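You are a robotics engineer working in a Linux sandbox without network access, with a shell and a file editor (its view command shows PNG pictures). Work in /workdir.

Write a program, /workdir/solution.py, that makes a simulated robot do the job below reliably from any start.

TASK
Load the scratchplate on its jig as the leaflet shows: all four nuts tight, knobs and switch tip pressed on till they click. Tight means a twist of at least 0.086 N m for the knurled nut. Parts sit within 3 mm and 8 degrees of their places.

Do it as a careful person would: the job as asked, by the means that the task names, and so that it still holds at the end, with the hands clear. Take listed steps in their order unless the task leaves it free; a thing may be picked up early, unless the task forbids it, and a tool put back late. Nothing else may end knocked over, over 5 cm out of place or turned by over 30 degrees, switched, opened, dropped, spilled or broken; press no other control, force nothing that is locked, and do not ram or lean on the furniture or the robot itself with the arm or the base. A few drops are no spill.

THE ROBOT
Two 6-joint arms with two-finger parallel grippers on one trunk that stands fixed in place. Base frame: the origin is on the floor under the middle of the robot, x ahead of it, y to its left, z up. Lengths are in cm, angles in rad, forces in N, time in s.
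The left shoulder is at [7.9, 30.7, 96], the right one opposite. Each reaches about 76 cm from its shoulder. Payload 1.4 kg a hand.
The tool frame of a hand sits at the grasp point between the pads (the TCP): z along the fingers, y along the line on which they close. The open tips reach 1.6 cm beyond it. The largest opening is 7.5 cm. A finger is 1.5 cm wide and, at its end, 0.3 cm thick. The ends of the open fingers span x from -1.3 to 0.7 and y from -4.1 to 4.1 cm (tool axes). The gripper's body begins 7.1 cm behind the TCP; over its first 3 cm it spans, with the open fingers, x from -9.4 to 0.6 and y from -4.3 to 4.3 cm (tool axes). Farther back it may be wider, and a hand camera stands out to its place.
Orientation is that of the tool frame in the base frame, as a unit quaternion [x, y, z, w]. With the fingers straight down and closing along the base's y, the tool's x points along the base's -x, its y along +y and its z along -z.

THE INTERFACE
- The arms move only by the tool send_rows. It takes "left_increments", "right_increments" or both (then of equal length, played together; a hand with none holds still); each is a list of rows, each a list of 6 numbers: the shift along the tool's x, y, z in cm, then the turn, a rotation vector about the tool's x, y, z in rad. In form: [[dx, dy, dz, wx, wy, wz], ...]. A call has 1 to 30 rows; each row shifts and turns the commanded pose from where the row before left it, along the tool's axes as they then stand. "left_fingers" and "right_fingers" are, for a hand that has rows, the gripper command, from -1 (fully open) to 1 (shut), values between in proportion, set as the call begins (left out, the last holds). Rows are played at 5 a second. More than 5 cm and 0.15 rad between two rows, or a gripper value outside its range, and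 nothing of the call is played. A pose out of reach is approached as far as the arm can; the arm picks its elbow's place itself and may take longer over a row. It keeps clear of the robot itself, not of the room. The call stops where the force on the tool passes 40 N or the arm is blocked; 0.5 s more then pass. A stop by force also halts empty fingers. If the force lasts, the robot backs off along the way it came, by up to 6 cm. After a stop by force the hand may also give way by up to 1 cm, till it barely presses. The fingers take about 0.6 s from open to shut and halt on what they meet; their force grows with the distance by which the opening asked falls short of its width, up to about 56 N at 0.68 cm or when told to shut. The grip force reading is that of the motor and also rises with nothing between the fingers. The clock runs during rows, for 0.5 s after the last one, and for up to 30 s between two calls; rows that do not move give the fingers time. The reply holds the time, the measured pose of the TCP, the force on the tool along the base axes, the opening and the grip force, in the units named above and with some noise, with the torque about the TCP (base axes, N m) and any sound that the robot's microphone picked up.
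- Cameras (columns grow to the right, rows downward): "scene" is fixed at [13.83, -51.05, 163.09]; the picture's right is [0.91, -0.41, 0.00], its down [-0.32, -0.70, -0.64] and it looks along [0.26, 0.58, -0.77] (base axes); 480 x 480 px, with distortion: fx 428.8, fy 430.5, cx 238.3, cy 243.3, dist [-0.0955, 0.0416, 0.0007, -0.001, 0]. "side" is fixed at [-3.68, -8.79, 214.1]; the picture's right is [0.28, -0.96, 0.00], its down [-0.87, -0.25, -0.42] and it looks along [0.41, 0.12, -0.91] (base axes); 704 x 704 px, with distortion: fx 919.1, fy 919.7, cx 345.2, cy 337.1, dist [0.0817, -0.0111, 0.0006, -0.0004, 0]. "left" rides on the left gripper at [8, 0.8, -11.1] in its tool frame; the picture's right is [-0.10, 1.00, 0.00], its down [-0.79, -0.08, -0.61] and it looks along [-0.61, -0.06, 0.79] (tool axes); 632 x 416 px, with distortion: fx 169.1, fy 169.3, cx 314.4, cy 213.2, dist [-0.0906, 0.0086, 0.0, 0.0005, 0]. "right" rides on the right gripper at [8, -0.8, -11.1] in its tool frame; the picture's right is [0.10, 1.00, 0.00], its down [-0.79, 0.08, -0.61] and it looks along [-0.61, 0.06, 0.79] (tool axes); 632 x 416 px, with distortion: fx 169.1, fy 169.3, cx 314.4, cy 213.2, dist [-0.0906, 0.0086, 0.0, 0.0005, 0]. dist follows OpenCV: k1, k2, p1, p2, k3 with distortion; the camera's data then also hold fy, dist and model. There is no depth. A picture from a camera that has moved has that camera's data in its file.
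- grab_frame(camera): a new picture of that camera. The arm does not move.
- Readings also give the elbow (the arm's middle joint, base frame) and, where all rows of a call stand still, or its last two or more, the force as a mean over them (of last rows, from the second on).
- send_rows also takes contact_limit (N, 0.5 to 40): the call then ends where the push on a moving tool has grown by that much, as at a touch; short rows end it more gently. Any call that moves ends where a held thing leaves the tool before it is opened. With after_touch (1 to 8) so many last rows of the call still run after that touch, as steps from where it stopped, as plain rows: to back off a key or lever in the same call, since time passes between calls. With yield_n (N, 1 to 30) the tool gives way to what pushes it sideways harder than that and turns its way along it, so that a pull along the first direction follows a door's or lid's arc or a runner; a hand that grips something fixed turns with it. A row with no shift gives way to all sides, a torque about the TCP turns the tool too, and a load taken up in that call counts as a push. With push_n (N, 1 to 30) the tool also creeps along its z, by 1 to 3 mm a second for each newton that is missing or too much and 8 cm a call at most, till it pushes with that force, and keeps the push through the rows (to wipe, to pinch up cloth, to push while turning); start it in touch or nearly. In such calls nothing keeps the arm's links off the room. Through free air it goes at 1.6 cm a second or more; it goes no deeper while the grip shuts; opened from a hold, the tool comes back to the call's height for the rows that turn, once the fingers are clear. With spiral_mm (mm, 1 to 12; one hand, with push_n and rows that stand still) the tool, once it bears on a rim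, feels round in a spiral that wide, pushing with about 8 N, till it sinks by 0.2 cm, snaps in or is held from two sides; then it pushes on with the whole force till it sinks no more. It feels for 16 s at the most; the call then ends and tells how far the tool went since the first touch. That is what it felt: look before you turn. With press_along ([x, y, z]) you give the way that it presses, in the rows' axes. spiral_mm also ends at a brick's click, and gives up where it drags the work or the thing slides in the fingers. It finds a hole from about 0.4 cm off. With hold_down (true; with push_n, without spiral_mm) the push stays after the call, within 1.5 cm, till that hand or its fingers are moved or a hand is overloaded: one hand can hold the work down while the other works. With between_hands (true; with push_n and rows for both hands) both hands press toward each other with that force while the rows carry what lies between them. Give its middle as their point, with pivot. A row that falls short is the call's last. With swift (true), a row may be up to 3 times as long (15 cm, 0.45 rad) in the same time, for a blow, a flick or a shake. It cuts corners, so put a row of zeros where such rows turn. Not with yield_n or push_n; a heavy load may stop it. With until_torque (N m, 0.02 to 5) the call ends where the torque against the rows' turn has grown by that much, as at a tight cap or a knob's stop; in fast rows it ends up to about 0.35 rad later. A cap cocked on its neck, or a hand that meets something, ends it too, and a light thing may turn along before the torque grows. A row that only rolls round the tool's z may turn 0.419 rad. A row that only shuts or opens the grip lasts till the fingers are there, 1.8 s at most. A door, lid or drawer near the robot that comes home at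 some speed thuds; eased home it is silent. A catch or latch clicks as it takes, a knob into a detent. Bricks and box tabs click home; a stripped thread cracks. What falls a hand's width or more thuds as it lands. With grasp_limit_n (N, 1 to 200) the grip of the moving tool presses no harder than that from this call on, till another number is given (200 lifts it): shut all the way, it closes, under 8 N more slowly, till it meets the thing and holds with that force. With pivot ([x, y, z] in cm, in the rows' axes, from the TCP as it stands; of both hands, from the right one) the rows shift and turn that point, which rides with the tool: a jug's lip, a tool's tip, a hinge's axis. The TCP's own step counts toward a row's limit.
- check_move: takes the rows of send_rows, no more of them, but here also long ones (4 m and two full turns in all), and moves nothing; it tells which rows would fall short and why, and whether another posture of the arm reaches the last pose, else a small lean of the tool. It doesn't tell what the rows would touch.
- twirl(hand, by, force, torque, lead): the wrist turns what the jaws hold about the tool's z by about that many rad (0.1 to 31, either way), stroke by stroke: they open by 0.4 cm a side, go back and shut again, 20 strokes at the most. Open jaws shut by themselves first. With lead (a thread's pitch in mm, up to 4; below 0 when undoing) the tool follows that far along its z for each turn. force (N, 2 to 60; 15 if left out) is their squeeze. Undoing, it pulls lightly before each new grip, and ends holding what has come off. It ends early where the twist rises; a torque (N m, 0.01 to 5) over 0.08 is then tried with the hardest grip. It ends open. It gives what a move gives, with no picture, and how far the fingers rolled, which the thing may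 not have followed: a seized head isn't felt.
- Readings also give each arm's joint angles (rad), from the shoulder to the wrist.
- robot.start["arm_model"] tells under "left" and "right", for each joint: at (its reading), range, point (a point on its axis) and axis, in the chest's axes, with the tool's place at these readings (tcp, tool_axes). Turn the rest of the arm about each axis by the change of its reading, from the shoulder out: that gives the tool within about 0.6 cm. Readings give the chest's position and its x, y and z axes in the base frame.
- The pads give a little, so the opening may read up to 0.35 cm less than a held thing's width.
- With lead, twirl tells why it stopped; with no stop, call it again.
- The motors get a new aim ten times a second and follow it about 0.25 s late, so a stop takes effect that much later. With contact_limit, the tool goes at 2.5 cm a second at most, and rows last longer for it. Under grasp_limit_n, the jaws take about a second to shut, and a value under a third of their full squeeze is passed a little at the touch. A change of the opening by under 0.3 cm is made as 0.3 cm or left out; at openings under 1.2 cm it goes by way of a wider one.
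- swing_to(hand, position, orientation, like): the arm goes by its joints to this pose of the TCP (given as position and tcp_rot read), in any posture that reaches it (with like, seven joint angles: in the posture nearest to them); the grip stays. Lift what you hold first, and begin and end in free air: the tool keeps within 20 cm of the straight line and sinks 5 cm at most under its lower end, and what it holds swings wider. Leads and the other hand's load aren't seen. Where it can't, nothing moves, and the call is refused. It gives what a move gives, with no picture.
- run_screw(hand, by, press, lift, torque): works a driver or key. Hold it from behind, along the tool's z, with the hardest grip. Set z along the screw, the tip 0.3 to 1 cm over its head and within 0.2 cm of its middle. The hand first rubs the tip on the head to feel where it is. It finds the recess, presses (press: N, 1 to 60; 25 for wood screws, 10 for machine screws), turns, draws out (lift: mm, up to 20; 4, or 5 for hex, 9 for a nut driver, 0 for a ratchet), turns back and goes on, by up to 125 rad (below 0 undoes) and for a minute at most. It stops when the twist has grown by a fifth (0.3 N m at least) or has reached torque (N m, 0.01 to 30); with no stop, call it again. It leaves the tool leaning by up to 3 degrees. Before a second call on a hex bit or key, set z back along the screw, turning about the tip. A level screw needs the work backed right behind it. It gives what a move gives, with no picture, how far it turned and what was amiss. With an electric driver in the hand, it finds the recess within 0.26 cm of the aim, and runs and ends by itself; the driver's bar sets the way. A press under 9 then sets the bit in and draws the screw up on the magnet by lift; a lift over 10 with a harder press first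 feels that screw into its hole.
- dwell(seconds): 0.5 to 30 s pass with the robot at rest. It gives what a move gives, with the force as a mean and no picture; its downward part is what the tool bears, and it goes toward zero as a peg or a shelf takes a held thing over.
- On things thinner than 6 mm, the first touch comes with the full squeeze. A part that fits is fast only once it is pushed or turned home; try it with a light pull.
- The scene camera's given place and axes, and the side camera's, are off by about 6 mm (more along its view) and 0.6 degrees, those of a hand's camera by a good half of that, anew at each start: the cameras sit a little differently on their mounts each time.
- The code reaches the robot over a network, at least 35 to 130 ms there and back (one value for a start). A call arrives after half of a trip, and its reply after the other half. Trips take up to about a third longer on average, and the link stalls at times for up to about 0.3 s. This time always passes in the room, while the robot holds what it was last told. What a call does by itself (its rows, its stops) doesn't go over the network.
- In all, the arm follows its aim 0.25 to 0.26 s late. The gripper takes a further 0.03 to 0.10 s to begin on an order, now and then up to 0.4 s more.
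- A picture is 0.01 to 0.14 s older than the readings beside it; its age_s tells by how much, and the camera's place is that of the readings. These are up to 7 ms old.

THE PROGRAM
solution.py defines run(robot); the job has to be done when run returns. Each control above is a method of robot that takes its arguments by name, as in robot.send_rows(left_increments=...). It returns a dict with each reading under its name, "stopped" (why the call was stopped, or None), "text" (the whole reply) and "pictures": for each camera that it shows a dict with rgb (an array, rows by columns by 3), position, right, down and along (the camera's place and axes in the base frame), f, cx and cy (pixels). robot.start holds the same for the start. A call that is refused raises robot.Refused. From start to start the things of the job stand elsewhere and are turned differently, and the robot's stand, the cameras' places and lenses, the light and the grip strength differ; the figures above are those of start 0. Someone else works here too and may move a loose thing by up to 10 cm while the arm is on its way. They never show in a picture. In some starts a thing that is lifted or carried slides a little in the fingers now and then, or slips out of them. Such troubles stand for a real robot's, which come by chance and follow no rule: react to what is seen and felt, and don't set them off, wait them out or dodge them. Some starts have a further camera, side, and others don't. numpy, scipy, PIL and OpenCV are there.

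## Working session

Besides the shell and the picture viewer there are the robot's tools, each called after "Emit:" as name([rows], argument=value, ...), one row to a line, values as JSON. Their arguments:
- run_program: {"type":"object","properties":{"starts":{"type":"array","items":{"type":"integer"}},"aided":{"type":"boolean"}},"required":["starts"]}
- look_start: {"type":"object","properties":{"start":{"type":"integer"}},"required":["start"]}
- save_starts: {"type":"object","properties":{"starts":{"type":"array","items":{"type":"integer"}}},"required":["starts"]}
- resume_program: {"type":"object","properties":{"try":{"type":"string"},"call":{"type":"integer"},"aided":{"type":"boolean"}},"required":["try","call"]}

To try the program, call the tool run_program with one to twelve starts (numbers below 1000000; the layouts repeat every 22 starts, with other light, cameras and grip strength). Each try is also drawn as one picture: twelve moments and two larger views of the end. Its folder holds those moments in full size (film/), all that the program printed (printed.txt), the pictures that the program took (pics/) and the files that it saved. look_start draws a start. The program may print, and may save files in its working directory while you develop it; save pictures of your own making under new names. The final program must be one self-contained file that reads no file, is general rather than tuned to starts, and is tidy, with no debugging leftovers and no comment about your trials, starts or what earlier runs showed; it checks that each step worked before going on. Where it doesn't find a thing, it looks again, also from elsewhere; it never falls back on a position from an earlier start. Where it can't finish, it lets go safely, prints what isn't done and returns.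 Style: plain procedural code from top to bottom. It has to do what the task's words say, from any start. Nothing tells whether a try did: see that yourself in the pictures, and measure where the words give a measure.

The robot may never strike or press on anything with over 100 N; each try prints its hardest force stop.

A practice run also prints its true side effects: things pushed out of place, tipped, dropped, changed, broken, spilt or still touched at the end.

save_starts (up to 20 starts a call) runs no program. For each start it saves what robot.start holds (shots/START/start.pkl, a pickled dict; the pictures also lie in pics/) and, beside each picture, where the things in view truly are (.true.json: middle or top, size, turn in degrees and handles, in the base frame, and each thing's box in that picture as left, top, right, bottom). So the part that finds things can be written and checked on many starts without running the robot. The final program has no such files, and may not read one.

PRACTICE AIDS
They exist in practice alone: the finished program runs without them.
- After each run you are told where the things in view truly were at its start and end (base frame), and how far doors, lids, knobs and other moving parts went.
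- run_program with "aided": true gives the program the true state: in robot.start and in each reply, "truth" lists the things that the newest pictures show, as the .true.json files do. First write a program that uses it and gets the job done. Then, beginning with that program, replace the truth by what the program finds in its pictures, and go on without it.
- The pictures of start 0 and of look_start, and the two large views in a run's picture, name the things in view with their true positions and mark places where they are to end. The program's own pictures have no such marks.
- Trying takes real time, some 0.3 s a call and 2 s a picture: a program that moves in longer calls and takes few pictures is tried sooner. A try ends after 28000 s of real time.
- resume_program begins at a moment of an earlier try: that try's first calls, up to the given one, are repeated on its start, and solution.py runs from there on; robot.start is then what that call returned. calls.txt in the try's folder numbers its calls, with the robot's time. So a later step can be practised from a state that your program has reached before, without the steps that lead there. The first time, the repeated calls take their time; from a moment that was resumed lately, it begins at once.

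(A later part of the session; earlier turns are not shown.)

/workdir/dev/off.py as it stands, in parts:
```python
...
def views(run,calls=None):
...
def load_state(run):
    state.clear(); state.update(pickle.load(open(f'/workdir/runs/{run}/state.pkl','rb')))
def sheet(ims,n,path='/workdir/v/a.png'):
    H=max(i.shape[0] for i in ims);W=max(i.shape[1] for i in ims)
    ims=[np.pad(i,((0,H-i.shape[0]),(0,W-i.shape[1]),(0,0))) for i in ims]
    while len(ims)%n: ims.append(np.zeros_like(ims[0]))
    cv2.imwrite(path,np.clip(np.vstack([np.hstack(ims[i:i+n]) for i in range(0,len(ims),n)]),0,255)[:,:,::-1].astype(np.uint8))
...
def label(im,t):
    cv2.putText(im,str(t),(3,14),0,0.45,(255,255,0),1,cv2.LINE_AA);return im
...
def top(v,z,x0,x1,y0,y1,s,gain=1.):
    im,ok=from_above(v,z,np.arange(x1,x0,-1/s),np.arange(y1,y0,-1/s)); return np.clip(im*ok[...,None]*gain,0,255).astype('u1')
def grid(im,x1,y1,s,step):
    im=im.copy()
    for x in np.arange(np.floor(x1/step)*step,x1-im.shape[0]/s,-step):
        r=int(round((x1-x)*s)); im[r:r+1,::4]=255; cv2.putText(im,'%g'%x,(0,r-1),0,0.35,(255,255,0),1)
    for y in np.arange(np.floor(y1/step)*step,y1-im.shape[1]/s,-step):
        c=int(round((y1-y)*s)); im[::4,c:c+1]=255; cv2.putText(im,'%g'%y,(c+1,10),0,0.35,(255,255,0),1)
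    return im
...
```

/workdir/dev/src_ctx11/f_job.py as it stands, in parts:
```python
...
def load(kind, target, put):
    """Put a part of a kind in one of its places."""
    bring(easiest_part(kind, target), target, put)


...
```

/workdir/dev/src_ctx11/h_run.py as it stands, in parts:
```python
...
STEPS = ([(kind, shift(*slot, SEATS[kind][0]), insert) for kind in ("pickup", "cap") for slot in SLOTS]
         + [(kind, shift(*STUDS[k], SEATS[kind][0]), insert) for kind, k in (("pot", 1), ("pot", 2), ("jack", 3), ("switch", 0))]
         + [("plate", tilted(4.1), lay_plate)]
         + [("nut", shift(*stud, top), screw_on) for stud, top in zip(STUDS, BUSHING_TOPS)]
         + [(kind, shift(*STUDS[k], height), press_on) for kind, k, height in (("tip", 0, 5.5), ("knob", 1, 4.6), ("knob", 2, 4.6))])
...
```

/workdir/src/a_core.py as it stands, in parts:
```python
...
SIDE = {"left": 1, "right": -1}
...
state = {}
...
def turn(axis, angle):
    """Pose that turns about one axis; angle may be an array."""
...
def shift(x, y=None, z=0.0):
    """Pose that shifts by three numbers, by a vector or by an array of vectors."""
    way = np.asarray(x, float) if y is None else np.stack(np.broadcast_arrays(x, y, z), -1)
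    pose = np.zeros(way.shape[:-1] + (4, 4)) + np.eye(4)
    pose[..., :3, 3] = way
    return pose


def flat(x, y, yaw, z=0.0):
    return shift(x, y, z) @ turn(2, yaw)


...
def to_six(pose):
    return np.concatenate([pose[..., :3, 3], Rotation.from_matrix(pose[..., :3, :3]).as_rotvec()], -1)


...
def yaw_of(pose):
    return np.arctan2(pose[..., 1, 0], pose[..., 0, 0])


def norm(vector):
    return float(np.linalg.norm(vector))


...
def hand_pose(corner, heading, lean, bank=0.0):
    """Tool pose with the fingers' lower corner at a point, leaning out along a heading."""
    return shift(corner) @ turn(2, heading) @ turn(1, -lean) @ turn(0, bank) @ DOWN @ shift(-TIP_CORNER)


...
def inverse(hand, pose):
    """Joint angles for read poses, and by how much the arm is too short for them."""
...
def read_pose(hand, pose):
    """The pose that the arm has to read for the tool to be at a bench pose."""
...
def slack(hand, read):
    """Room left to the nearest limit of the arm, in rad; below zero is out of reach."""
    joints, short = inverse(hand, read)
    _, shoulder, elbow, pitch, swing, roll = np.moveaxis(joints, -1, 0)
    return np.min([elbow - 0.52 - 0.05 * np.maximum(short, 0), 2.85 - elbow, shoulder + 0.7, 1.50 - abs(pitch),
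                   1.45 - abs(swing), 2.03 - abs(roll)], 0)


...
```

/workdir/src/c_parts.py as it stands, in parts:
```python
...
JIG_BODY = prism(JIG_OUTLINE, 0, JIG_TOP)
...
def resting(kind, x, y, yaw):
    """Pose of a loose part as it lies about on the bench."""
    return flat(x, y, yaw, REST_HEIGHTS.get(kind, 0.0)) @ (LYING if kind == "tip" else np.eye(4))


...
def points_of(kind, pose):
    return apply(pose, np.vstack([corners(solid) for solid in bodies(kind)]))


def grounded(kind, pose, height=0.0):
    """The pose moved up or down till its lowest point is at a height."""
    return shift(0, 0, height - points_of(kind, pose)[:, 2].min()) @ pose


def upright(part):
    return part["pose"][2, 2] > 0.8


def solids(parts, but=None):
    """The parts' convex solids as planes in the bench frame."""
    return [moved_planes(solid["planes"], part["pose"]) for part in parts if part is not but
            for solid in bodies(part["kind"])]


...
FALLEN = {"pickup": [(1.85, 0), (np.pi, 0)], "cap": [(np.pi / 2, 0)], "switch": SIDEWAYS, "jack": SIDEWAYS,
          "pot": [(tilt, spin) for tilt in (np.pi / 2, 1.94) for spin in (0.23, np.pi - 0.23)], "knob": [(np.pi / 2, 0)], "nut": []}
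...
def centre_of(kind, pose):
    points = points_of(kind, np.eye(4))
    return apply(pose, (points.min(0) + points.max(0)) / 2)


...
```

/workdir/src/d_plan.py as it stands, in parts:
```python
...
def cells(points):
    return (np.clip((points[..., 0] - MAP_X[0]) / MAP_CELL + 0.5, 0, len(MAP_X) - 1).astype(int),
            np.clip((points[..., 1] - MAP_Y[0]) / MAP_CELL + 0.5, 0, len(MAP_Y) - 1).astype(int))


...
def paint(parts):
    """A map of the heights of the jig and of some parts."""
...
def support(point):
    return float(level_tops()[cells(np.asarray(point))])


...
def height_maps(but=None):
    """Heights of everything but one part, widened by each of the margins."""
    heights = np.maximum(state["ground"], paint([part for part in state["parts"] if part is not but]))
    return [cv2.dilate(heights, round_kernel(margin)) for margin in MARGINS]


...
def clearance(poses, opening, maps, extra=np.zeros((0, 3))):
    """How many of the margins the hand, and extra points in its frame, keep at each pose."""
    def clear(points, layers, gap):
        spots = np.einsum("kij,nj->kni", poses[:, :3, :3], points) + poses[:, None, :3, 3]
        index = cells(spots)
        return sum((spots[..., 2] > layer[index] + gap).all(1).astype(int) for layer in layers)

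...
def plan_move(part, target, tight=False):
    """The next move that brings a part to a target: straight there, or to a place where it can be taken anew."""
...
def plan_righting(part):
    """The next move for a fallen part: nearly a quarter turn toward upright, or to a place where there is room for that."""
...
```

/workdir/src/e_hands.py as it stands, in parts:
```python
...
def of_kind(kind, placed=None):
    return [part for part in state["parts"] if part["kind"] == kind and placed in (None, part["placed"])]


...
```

View /workdir/runs/033_start19/pics/000_side.png

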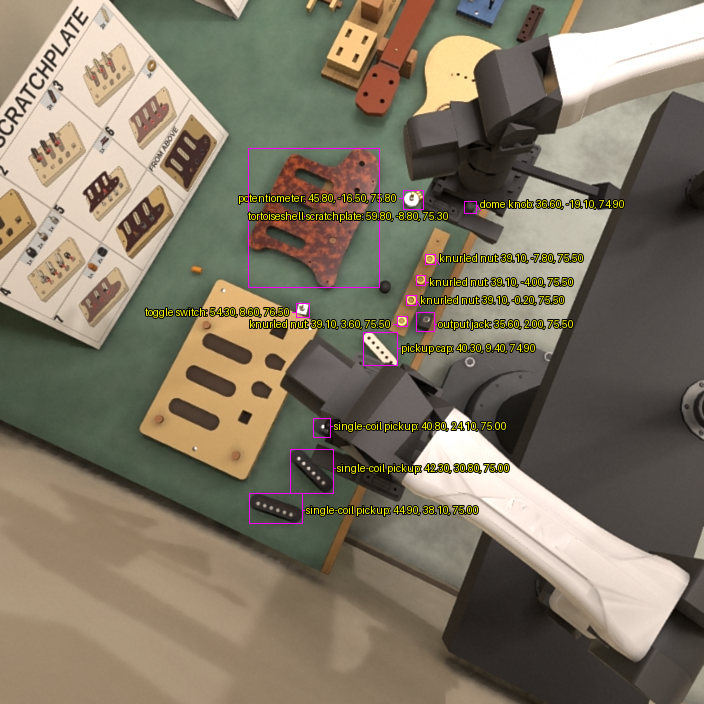

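View /workdir/runs/033_start19/pics/000_scene.png

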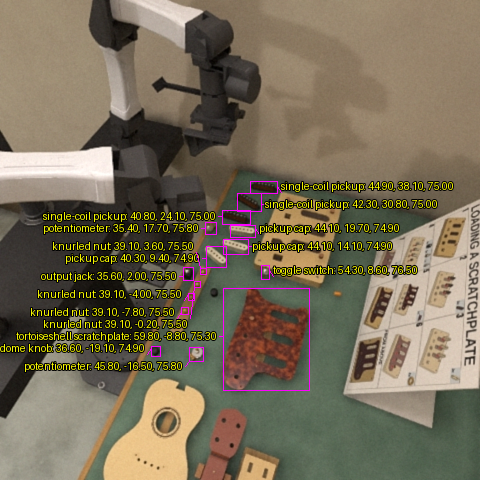

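```bash
cd /workdir; cat > dev/w42.py <<'E'
exec(open('dev/off.py').read())
state.clear();state.update(pickle.load(open('runs/032_start107/ck555.pkl','rb')))
tip=of_kind('tip')[0];tip['pose']=resting('tip',13.55,-13.58,0.04)
maps=height_maps(tip)
c=np.array([13.55,-13.58,0.1])
for heading in (-0.9,-0.6,-0.3,0,0.3,0.6):
    s='%5.1f '%heading
    for lean in np.arange(0.5,1.25,0.1):
        T=hand_pose(c,heading,lean)[None]
        r=read_pose('left',T);j,sh=inverse('left',r)
        s+=' | %.1f e%.2f s%5.2f c%d'%(lean,j[0,2],slack('left',r)[0],clearance(T,1.9,maps)[0])
    print(s)
print(state['ground'][cells(np.array([[x,-13.5] for x in range(10,22)]))])
print(state['left']['errors'])
E
python3 dev/w42.py
```

```text
 -0.9  | 0.5 e0.24 s-0.81 c3 | 0.6 e0.24 s-0.71 c3 | 0.7 e0.24 s-0.61 c0 | 0.8 e0.24 s-0.52 c0 | 0.9 e0.24 s-0.43 c0 | 1.0 e0.24 s-0.36 c0 | 1.1 e0.24 s-0.29 c0 | 1.2 e0.58 s 0.06 c0
 -0.6  | 0.5 e0.24 s-0.76 c3 | 0.6 e0.24 s-0.64 c3 | 0.7 e0.24 s-0.53 c0 | 0.8 e0.24 s-0.42 c0 | 0.9 e0.24 s-0.33 c0 | 1.0 e0.57 s 0.05 c0 | 1.1 e0.82 s 0.30 c0 | 1.2 e0.95 s 0.43 c0
 -0.3  | 0.5 e0.24 s-0.75 c3 | 0.6 e0.24 s-0.62 c3 | 0.7 e0.24 s-0.50 c0 | 0.8 e0.24 s-0.39 c0 | 0.9 e0.24 s-0.29 c0 | 1.0 e0.72 s 0.20 c0 | 1.1 e0.92 s 0.40 c0 | 1.2 e1.04 s 0.52 c0
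  0.0  | 0.5 e0.24 s-0.76 c3 | 0.6 e0.24 s-0.65 c3 | 0.7 e0.24 s-0.53 c3 | 0.8 e0.24 s-0.43 c0 | 0.9 e0.24 s-0.33 c0 | 1.0 e0.56 s 0.04 c0 | 1.1 e0.81 s 0.29 c0 | 1.2 e0.95 s 0.43 c0
  0.3  | 0.5 e0.24 s-0.82 c3 | 0.6 e0.24 s-0.71 c3 | 0.7 e0.24 s-0.62 c3 | 0.8 e0.24 s-0.52 c3 | 0.9 e0.24 s-0.44 c0 | 1.0 e0.24 s-0.36 c0 | 1.1 e0.24 s-0.30 c0 | 1.2 e0.56 s 0.04 c0
  0.6  | 0.5 e0.24 s-0.90 c3 | 0.6 e0.24 s-0.83 c3 | 0.7 e0.24 s-0.75 c3 | 0.8 e0.24 s-0.69 c3 | 0.9 e0.24 s-0.62 c0 | 1.0 e0.24 s-0.56 c0 | 1.1 e0.24 s-0.51 c0 | 1.2 e0.24 s-0.46 c0
[0.    0.    0.    0.    0.    0.    0.    0.    0.    0.    0.    1.416]
[-0.104 -0.819 -0.949 -0.002  0.022 -0.009  0.009 -0.     0.015 -0.023 -0.054  0.003  0.009 -0.001  0.002 -0.025 -0.008 -0.163  0.002 -0.001  0.   ]
```

```bash
cd /workdir; cut -c1-200 runs/032_start99/out.txt | grep -v "align\|  peck" | head -60; cat > dev/w43.py <<'E'
exec(open('dev/off.py').read())
import time
run='032_start99'
load_state(run)
for p in state['parts']: print(p['kind'],to_six(p['pose']),p['placed'],p['pose'][2,2])
part=[p for p in state['parts'] if p['kind']=='pickup' and not upright(p)][0]
allp=state['parts']
for o in sorted(allp,key=lambda o:norm(o['pose'][:2,3]-part['pose'][:2,3]))[:5]:
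    state['parts']=[p for p in allp if p is not o or p is part]
    t=time.time();p=plan_righting(part);print(o['kind'],o['pose'][:2,3],p['merit'],p.get('hand'),time.time()-t)
state['parts']=[part];p=plan_righting(part);print('alone',p['merit'])
V=views(run)
sheet([label(grid(top(v,0.8,-28,12,-22,22,14),12,22,14,5),v['call']) for v in V[-6:]],3)
E
python3 dev/w43.py
```

```text
[42 46s] plan pickup left True -0.48
[43 66s] pick pickup left [0.015 0.75  0.   ]
[44 66s]   fit 0.67 0.499 [ 0.064  0.039 -0.     0.     0.     0.004] (212, 246)
[46 70s]   lag [-0.009 -0.052  0.02   0.    -0.001 -0.003] width 1.39 1.39 29.2 ('T', [-15.7, 6.7], -89.0, 0, [0.0, 1.9])
[47 70s]   held 0.776 [-0.007  0.001  0.058 -0.001  0.001 -0.003] (178, 218)
[48 70s]   TEXT send_rows stopped in row 5 (left hand): the held thing left the tool; the commanded pose is now the measured one
[48 72s] DROPPED pickup [-11.415   6.882   3.526] ('T', [-16.1, 3.6], 88.0, 106, [-0.5, 2.4])
[54 80s]   blot [-16.013   3.674   0.948] 1.219 -0.276
[54 80s]   blot [-16.013   3.674   0.948] 1.219 -0.276
[54 80s]   blot [-16.824   3.685   0.948] 0.981 -0.276
[54 80s]   blot [-14.24    3.598   0.948] 0.82 -0.276
[54 80s]   blot [-4.544  5.251  3.55 ] 0.184 1.0
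[60 94s]   close [-15.994   3.684   0.948] 1.26 -0.276 2 ('T', [-16.1, 3.6], 88.0, 106, [-0.5, 2.4])
[60 94s] plan pickup None False -inf
[66 104s]   blot [-16.034   3.671   0.948] 1.112 -0.276
[66 104s]   blot [-15.561   3.644   0.948] 0.999 -0.276
[66 104s]   blot [-16.043   3.669   0.948] 1.111 -0.276
[66 104s]   blot [-28.94  -0.84   0.95] -0.002 1.0
[66 104s]   blot [-17.935   3.752   0.948] 0.759 -0.276
[72 117s]   close [-16.057   3.681   0.948] 1.244 -0.276 2 ('T', [-16.1, 3.6], 88.0, 106, [-0.5, 2.4])
[72 117s] plan pickup None False -inf
[78 126s]   blot [-16.041   3.673   0.948] 1.108 -0.276
[78 126s]   blot [-16.037   3.674   0.948] 1.108 -0.276
[78 126s]   blot [-15.202   3.625   0.948] 0.915 -0.276
[78 126s]   blot [-17.637   3.707   0.948] 0.814 -0.276
[78 126s]   blot [-28.94  -0.64   0.95] -0.001 1.0
[84 140s]   close [-16.013   3.676   0.948] 1.256 -0.276 2 ('T', [-16.1, 3.6], 88.0, 106, [-0.5, 2.4])
[84 140s] plan pickup None False -inf
[86 145s] real 223.719 cpu 45.972 rss 272
plate [  4.598 -31.951   1.2    -0.     -0.      0.012] False 0.9999999997556833
cap [-14.637  -7.087   0.     -0.     -0.     -0.045] False 0.9999999999966395
cap [-16.56  -16.002   0.     -0.     -0.      1.596] False 0.9999999999993965
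cap [ -9.976 -35.154  -0.      0.      0.      2.591] False 0.9999999999996844
pickup [-16.263  13.839   0.      0.      0.      0.542] False 0.9999999999967845
pickup [-15.928   1.564   0.      0.      0.     -0.034] False 0.9999999999847017
jack [-11.198 -18.684   0.      0.     -0.      0.43 ] False 0.9999999999997419
pot [-22.855  -5.509   0.      0.     -0.      1.339] False 0.9999999999990801
pot [-13.291 -42.357  -0.      0.     -0.     -2.231] False 0.9999999999999791
knob [-23.191 -14.408   0.     -0.     -0.     -0.   ] False 0.9999999999998029
knob [-21.85 -40.08  -0.    -0.     0.    -0.  ] False 0.9999999999999962
strip [-20.568 -27.075   0.      0.      0.      1.57 ] False 0.9999999999956168
nut [-20.575 -23.154   1.32    0.     -0.      0.   ] False 0.9999999999999903
nut [-20.589 -19.492   1.32   -0.      0.      0.   ] False 0.9999999999999981
nut [-20.573 -26.919   1.32    0.     -0.      0.   ] False 0.9999999999999847
nut [-20.709 -30.661   1.32    0.     -0.      0.   ] False 0.9999999999999947
switch [-24.845   0.684  -0.     -0.     -0.      2.123] False 0.9999999999994172
tip [-10.638 -30.761   0.42   -1.293   1.153   1.293] False 8.005755570940377e-08
pickup [-15.979   4.589   1.21    1.85   -0.035  -0.026] False -0.2755904977626717
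pickup [-15.979   4.589] -inf None 0.09892559051513672
pickup [-15.928   1.564] -inf None 1.2012832164764404
pickup [-16.263  13.839] -inf None 0.09887337684631348
switch [-24.845   0.684] -inf None 0.09598660469055176
cap [-14.637  -7.087] -inf None 0.09702825546264648
alone -inf
```

View /workdir/v/a.png

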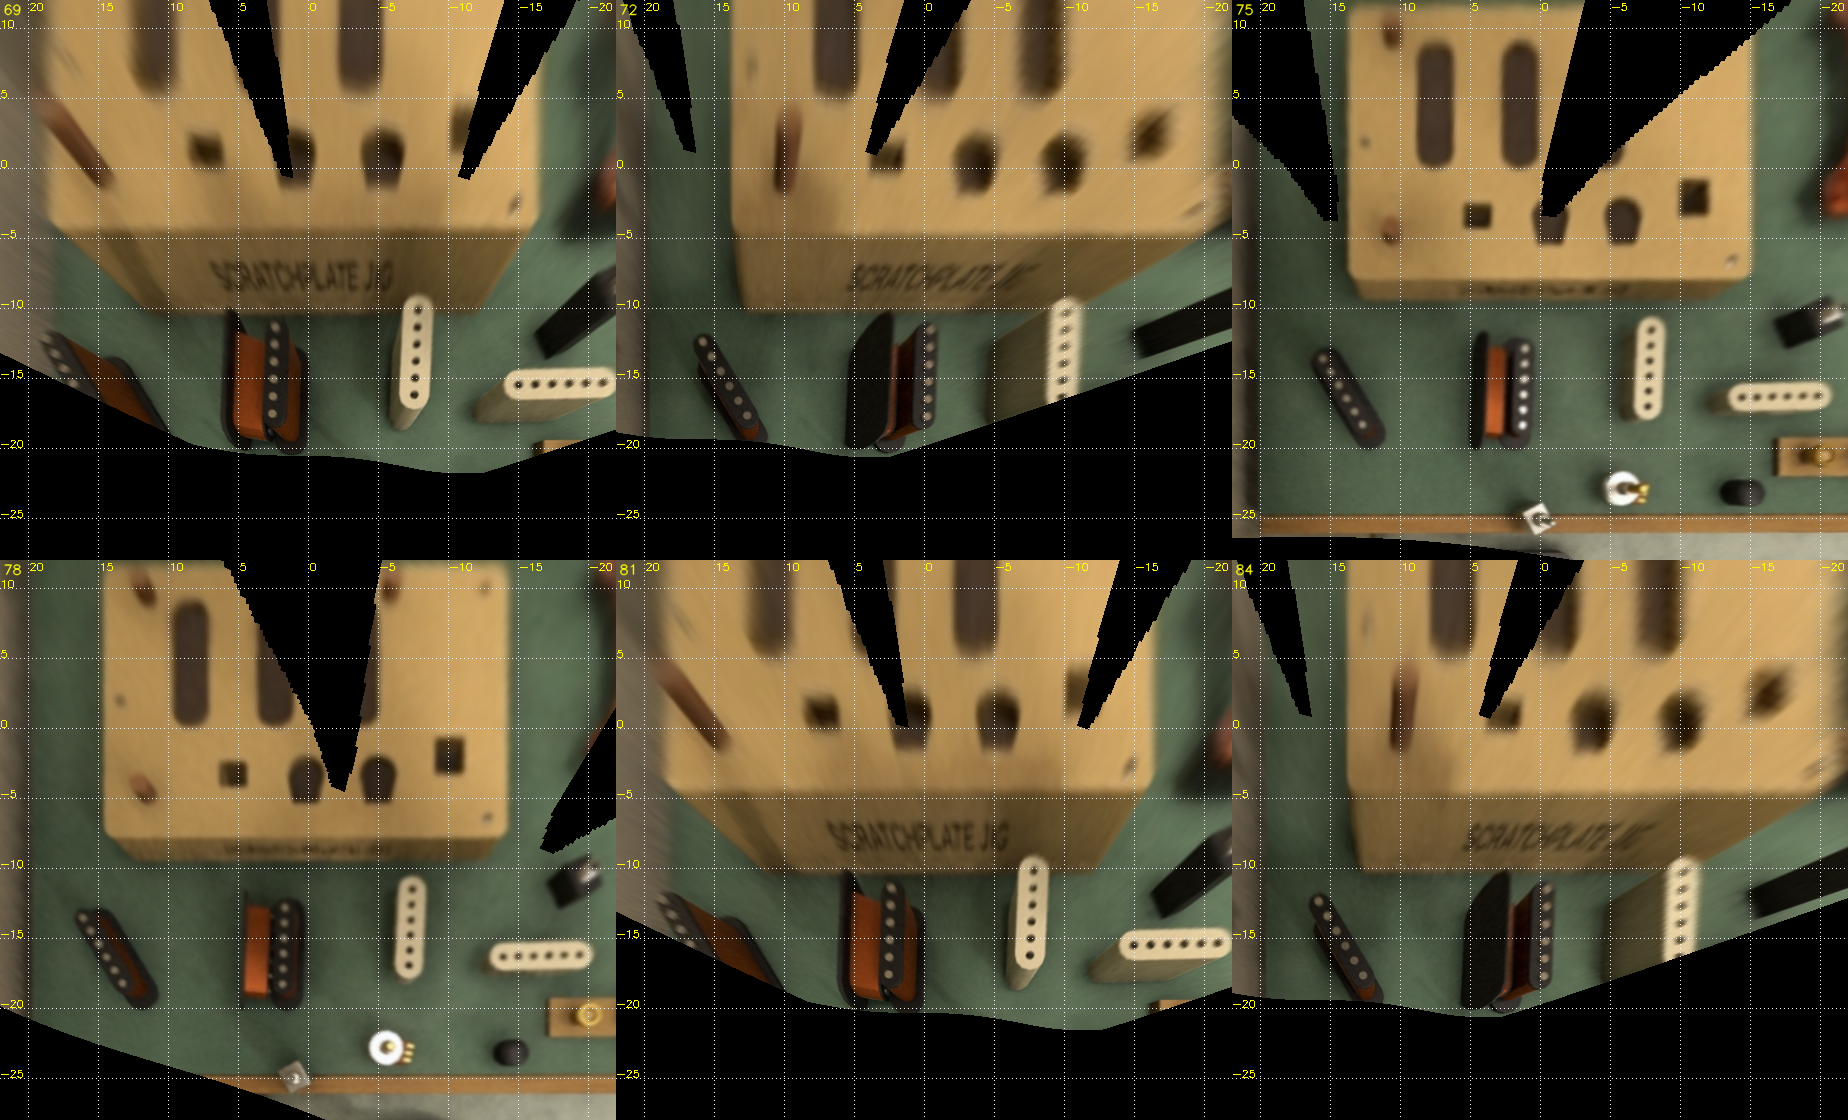

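```bash
cd /workdir; for d in runs/0[12][0-9]_start* runs/03[0-2]_start*; do if [ -f $d/out.txt ] && grep -q "DROPPED" $d/out.txt; then echo "$d: $(grep DROPPED $d/out.txt | cut -c1-150 | head -4 | tr '\n' ';') => $(tail -1 $d/printed.txt | cut -c1-60)"; fi; done; ls -d runs/0[12][0-9]_start* runs/03[0-2]_start* | sed 's/runs\///' | tr '\n' ' '; cat dev/x1.py
```

```text
runs/023_start49: [101 176s] DROPPED pickup [-21.052   4.734  11.577] ('T', [-23.4, 1.4], -39.0, 106, [-0.5, 2.4]); => Stopped because the pickup could not be put in its place. No
runs/024_start74: [86 142s] DROPPED pickup [-20.741  14.733   3.671] ('T', [-20.9, 15.4], 88.0, 0, [0.0, 1.9]); => Stopped because the nut was not found. Not done: nut, nut, n
runs/030_start102: [246 442s] DROPPED pot [-12.785 -13.335   3.486] ('T', [-13.7, -13.2], 140.0, 0, [0.0, 3.7]); => The scratchplate is loaded.
runs/030_start97: [217 402s] DROPPED pot [  0.075 -14.927   3.664] ('T', [-2.3, -15.6], 122.0, 91, [-0.5, 3.5]); => Stopped because no way was found to take the pot. Not done: 
runs/032_start112: [362 675s] DROPPED plate [-1.251  1.872  4.947] ('T', [2.4, -7.3], -78.0, 12, [1.3, 7.6]); => Stopped because the plate was not found. Not done: plate, nu
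runs/032_start99: [48 72s] DROPPED pickup [-11.415   6.882   3.526] ('T', [-16.1, 3.6], 88.0, 106, [-0.5, 2.4]); => Stopped because no way was found to take the pickup. Not don
010_start0 010_start26 011_start27 011_start3 011_start30 011_start32 011_start35 011_start36 012_start35 013_start35 014_start35 015_start35 016_start35 017_start35 018_start35 019_start0 019_start18 019_start23 019_start26 019_start27 019_start28 019_start3 019_start30 019_start31 019_start34 019_start38 019_start42 020_start35 021_start35 022_start18 023_start44 023_start48 023_start49 023_start50 023_start52 023_start57 023_start62 023_start64 024_start66 024_start67 024_start69 024_start70 024_start71 024_start72 024_start74 024_start76 024_start79 024_start84 024_start86 024_start87 025_start74 026_start74 027_start74 028_start74 029_start74 030_start100 030_start102 030_start103 030_start49 030_start67 030_start72 030_start74 030_start76 030_start90 030_start95 030_start97 030_start99 031_start72 032_start103 032_start104 032_start105 032_start107 032_start108 032_start112 032_start114 032_start119 032_start123 032_start72 032_start97 032_start99 
def layout():
    import json,glob
    mine=np.array([t['centre'][:2] for t in state['robot'].start['truth'] if 'coil' in t['name'] or 'cap' in t['name'] or 'jack' in t['name']])
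    def d(n):
        T=json.load(open(glob.glob('/workdir/shots/%d/pics/*scene.true.json'%n)[0]));T=T if isinstance(T,list) else T['things']
        P=np.array([t['centre'][:2] for t in T]);return np.linalg.norm(mine[:,None]-P,axis=2).min(1).mean()
    return min(range(22),key=d)
def drop_test(seed,kinds):
    rng=np.random.default_rng(seed);survey()
    for kind in kinds:
        checkpoint('DROPTEST '+kind)
        try:
            part=min([p for p in of_kind(kind,False) if not p.get('used')],key=lambda p:norm(p['pose'][:2,3]-HANDY));part['used']=1
            maps=height_maps(part);ways=grips(kind,False)
            for _ in range(3):
                plan=best_move('left',approaches('left',part['pose'],ways,maps),twins(kind,shift(-14,-4,8)),ways,maps)
                if pick(part,plan): break
            G=free_places(kind,np.eye(4),maps);spot=[g[0][:2,3] for g in G if g[0][0,3]>-20][0]
            if kind=='nut' and rng.random()<0.5: spot=np.array([-1.5,-9.])
            pose=hand_pose((*spot,7.0 if kind!='nut' else 5),rng.uniform(-0.5,0.5),rng.uniform(0.1,0.5),rng.choice([-1,1])*rng.uniform(0.6,1.0)*(kind!='nut'))
            travel('left',easiest('left',(*spot,9.0)));move('left',pose,rest=3);carry('left',where('left'))
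            fingers('left',6.0);state['left']['held']=None;state['parts']=[p for p in state['parts'] if p is not part]
            move('left',easiest('left',(*spot,11.0)),rest=2);look('left');note('FELL',kind,part['pose'][:3,3],tr(part))
            seek(part)
            for _ in range(6):
                note('STANCE',kind,part['pose'][2,2],tr(part))
                if upright(part): break
                plan=plan_righting(part);note('plan',plan['hand'],plan['merit'])
                if pick(part,plan): set_down(plan['hand'],plan['target']);seek(part)
        except Exception as e:
            import traceback;note('FAILED',traceback.format_exc()[-300:])
            if 'dev time' in str(e): raise
            if state['left']['held']: fingers('left',6.0);state['left']['held']=None
            back_off()
_main=main
def main(robot):
    begin(robot);n=layout();note('LAYOUT',n)
    if n==0: drop_test(0,['cap','knob','pot','pickup','nut','jack','switch','cap','knob','nut'])
    elif n==3: drop_test(1,['knob','cap','switch','jack','nut','pickup','pot','cap','knob','pickup'])
    else: _main(robot)
```

```bash
cd /workdir; cp -r src dev/src_ctx12; cat > dev/w44.py <<'E'
exec(open('dev/off.py').read())
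import re,time,collections
cv2.setNumThreads(1)
def cks():
    out={}
    for f in sorted(glob.glob('runs/03[02]_*/out.txt'))[::-1]+sorted(glob.glob('runs/02[34]_*/out.txt')):
        n=int(f.split('start')[1].split('/')[0])%22
        m=re.findall(r'\[(\d+) \d+s\] CK',open(f).read())
        if len(m)>len(out.get(n,[])) and (n not in out or len(out[n])<14): out[n]=[f[:-7]+'ck%s.pkl'%c for c in m]
    return out
CK=cks()
def load_ck(p):
    state.clear();state.update(pickle.load(open(p,'rb')))
    for h in SIDE: state[h]['barred']=[]
def fall(part,rng,spread=3.0):
    kind=part['kind'];home=part['pose'][:2,3].copy();others=solids(state['parts'],part)+[JIG_BODY['planes']]
    H=np.maximum(state['ground'],paint([p for p in state['parts'] if p is not part]))
    for _ in range(300):
        tilt,spin=([(np.pi/2,0)] if kind=='tip' else FALLEN[kind] or [(0,0)])[0 if kind=='pickup' else rng.integers(max(1,len(FALLEN.get(kind,[]))))]
        xy=home+rng.normal(0,spread,2);yaw=rng.uniform(0,6.28) if kind not in('pickup','cap') else yaw_of(part['pose'])+rng.normal(0,.4)+np.pi*rng.integers(2)
        z=support(np.r_[xy,0])
        pose=flat(*xy,yaw)@grounded(kind,turn(0,tilt)@turn(2,spin)@shift(-centre_of(kind,np.eye(4))),z)
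        P=points_of(kind,pose)
        if (H[cells(P)]<=z+0.05).all() and (z>0 or state['bare'][cells(xy)]): return pose
if __name__=='__main__' and len(sys.argv)>1 and sys.argv[0].endswith('w44.py'):
  rng=np.random.default_rng(int(sys.argv[1]));IDX={'pickup':1,'cap':3,'pot':6,'jack':8,'switch':9,'nut':11,'tip':15,'knob':16}
  for kind in sys.argv[2:]:
    res=[];t=time.time()
    for n in sorted(CK):
        k=IDX[kind]
        if len(CK[n])<k: continue
        for rep in range(2):
            load_ck(CK[n][k-1]);L=of_kind(kind,False);part=L[rng.integers(len(L))];pose=fall(part,rng)
            if pose is None: continue
            part['pose']=pose;plan=plan_righting(part) if not upright(part) else plan_move(part,STEPS[k][1])
            res.append(plan['merit'])
            if not np.isfinite(plan['merit']):
                allp=state['parts'];state['parts']=[p for p in allp if p is part or p['placed'] or p['kind'] in('plate','strip')]
                print('   ',kind,n,centre_of(kind,pose),'axis',pose[:3,2],'alone',(plan_righting(part) if not upright(part) else plan_move(part,STEPS[k][1]))['merit'])
    print(kind,len(res),'fail',np.isinf(res).sum(),np.percentile([r for r in res if np.isfinite(r)] or [0],[10,50,90]),time.time()-t,flush=True)
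E
(python3 dev/w44.py 0 cap pot jack > /tmp/a.txt 2>&1 &  python3 dev/w44.py 0 switch nut tip knob > /tmp/b.txt 2>&1; wait); cat /tmp/a.txt /tmp/b.txt
```

```text
    cap 10 [-15.872  17.866   0.92 ] axis [-0.452  0.892  0.   ] alone -inf
    cap 19 [-19.037  -4.943   0.92 ] axis [-0.142 -0.99   0.   ] alone -0.2749999999999999
cap 44 fail 2 [-2.703 -0.835 -0.203] 44.59201216697693
    pot 11 [ -9.194 -45.665   1.119] axis [ 0.853 -0.523  0.   ] alone -inf
pot 44 fail 1 [-2.611 -0.5   -0.2  ] 56.94972372055054
jack 44 fail 0 [-2.144 -1.329 -0.2  ] 61.607746601104736
switch 44 fail 0 [-2.125 -1.505 -0.2  ] 55.98218250274658
nut 42 fail 0 [-0.952 -0.8   -0.64 ] 27.04845881462097
    tip 12 [ -9.854 -12.598   0.42 ] axis [0.483 0.875 0.   ] alone -inf
    tip 13 [ -6.434 -17.885   0.42 ] axis [-0.311 -0.95   0.   ] alone -inf
    tip 19 [ 11.795 -13.144   0.42 ] axis [ 0.887 -0.461  0.   ] alone -inf
    tip 19 [ 13.191 -15.482   0.42 ] axis [ 0.741 -0.672  0.   ] alone -inf
tip 40 fail 4 [-2.85  -1.485 -0.225] 41.614258766174316
    knob 4 [  7.264 -13.08    3.55 ] axis [-0.636  0.771  0.   ] alone -inf
knob 36 fail 1 [-2.874 -1.272 -0.2  ] 52.19294214248657
```

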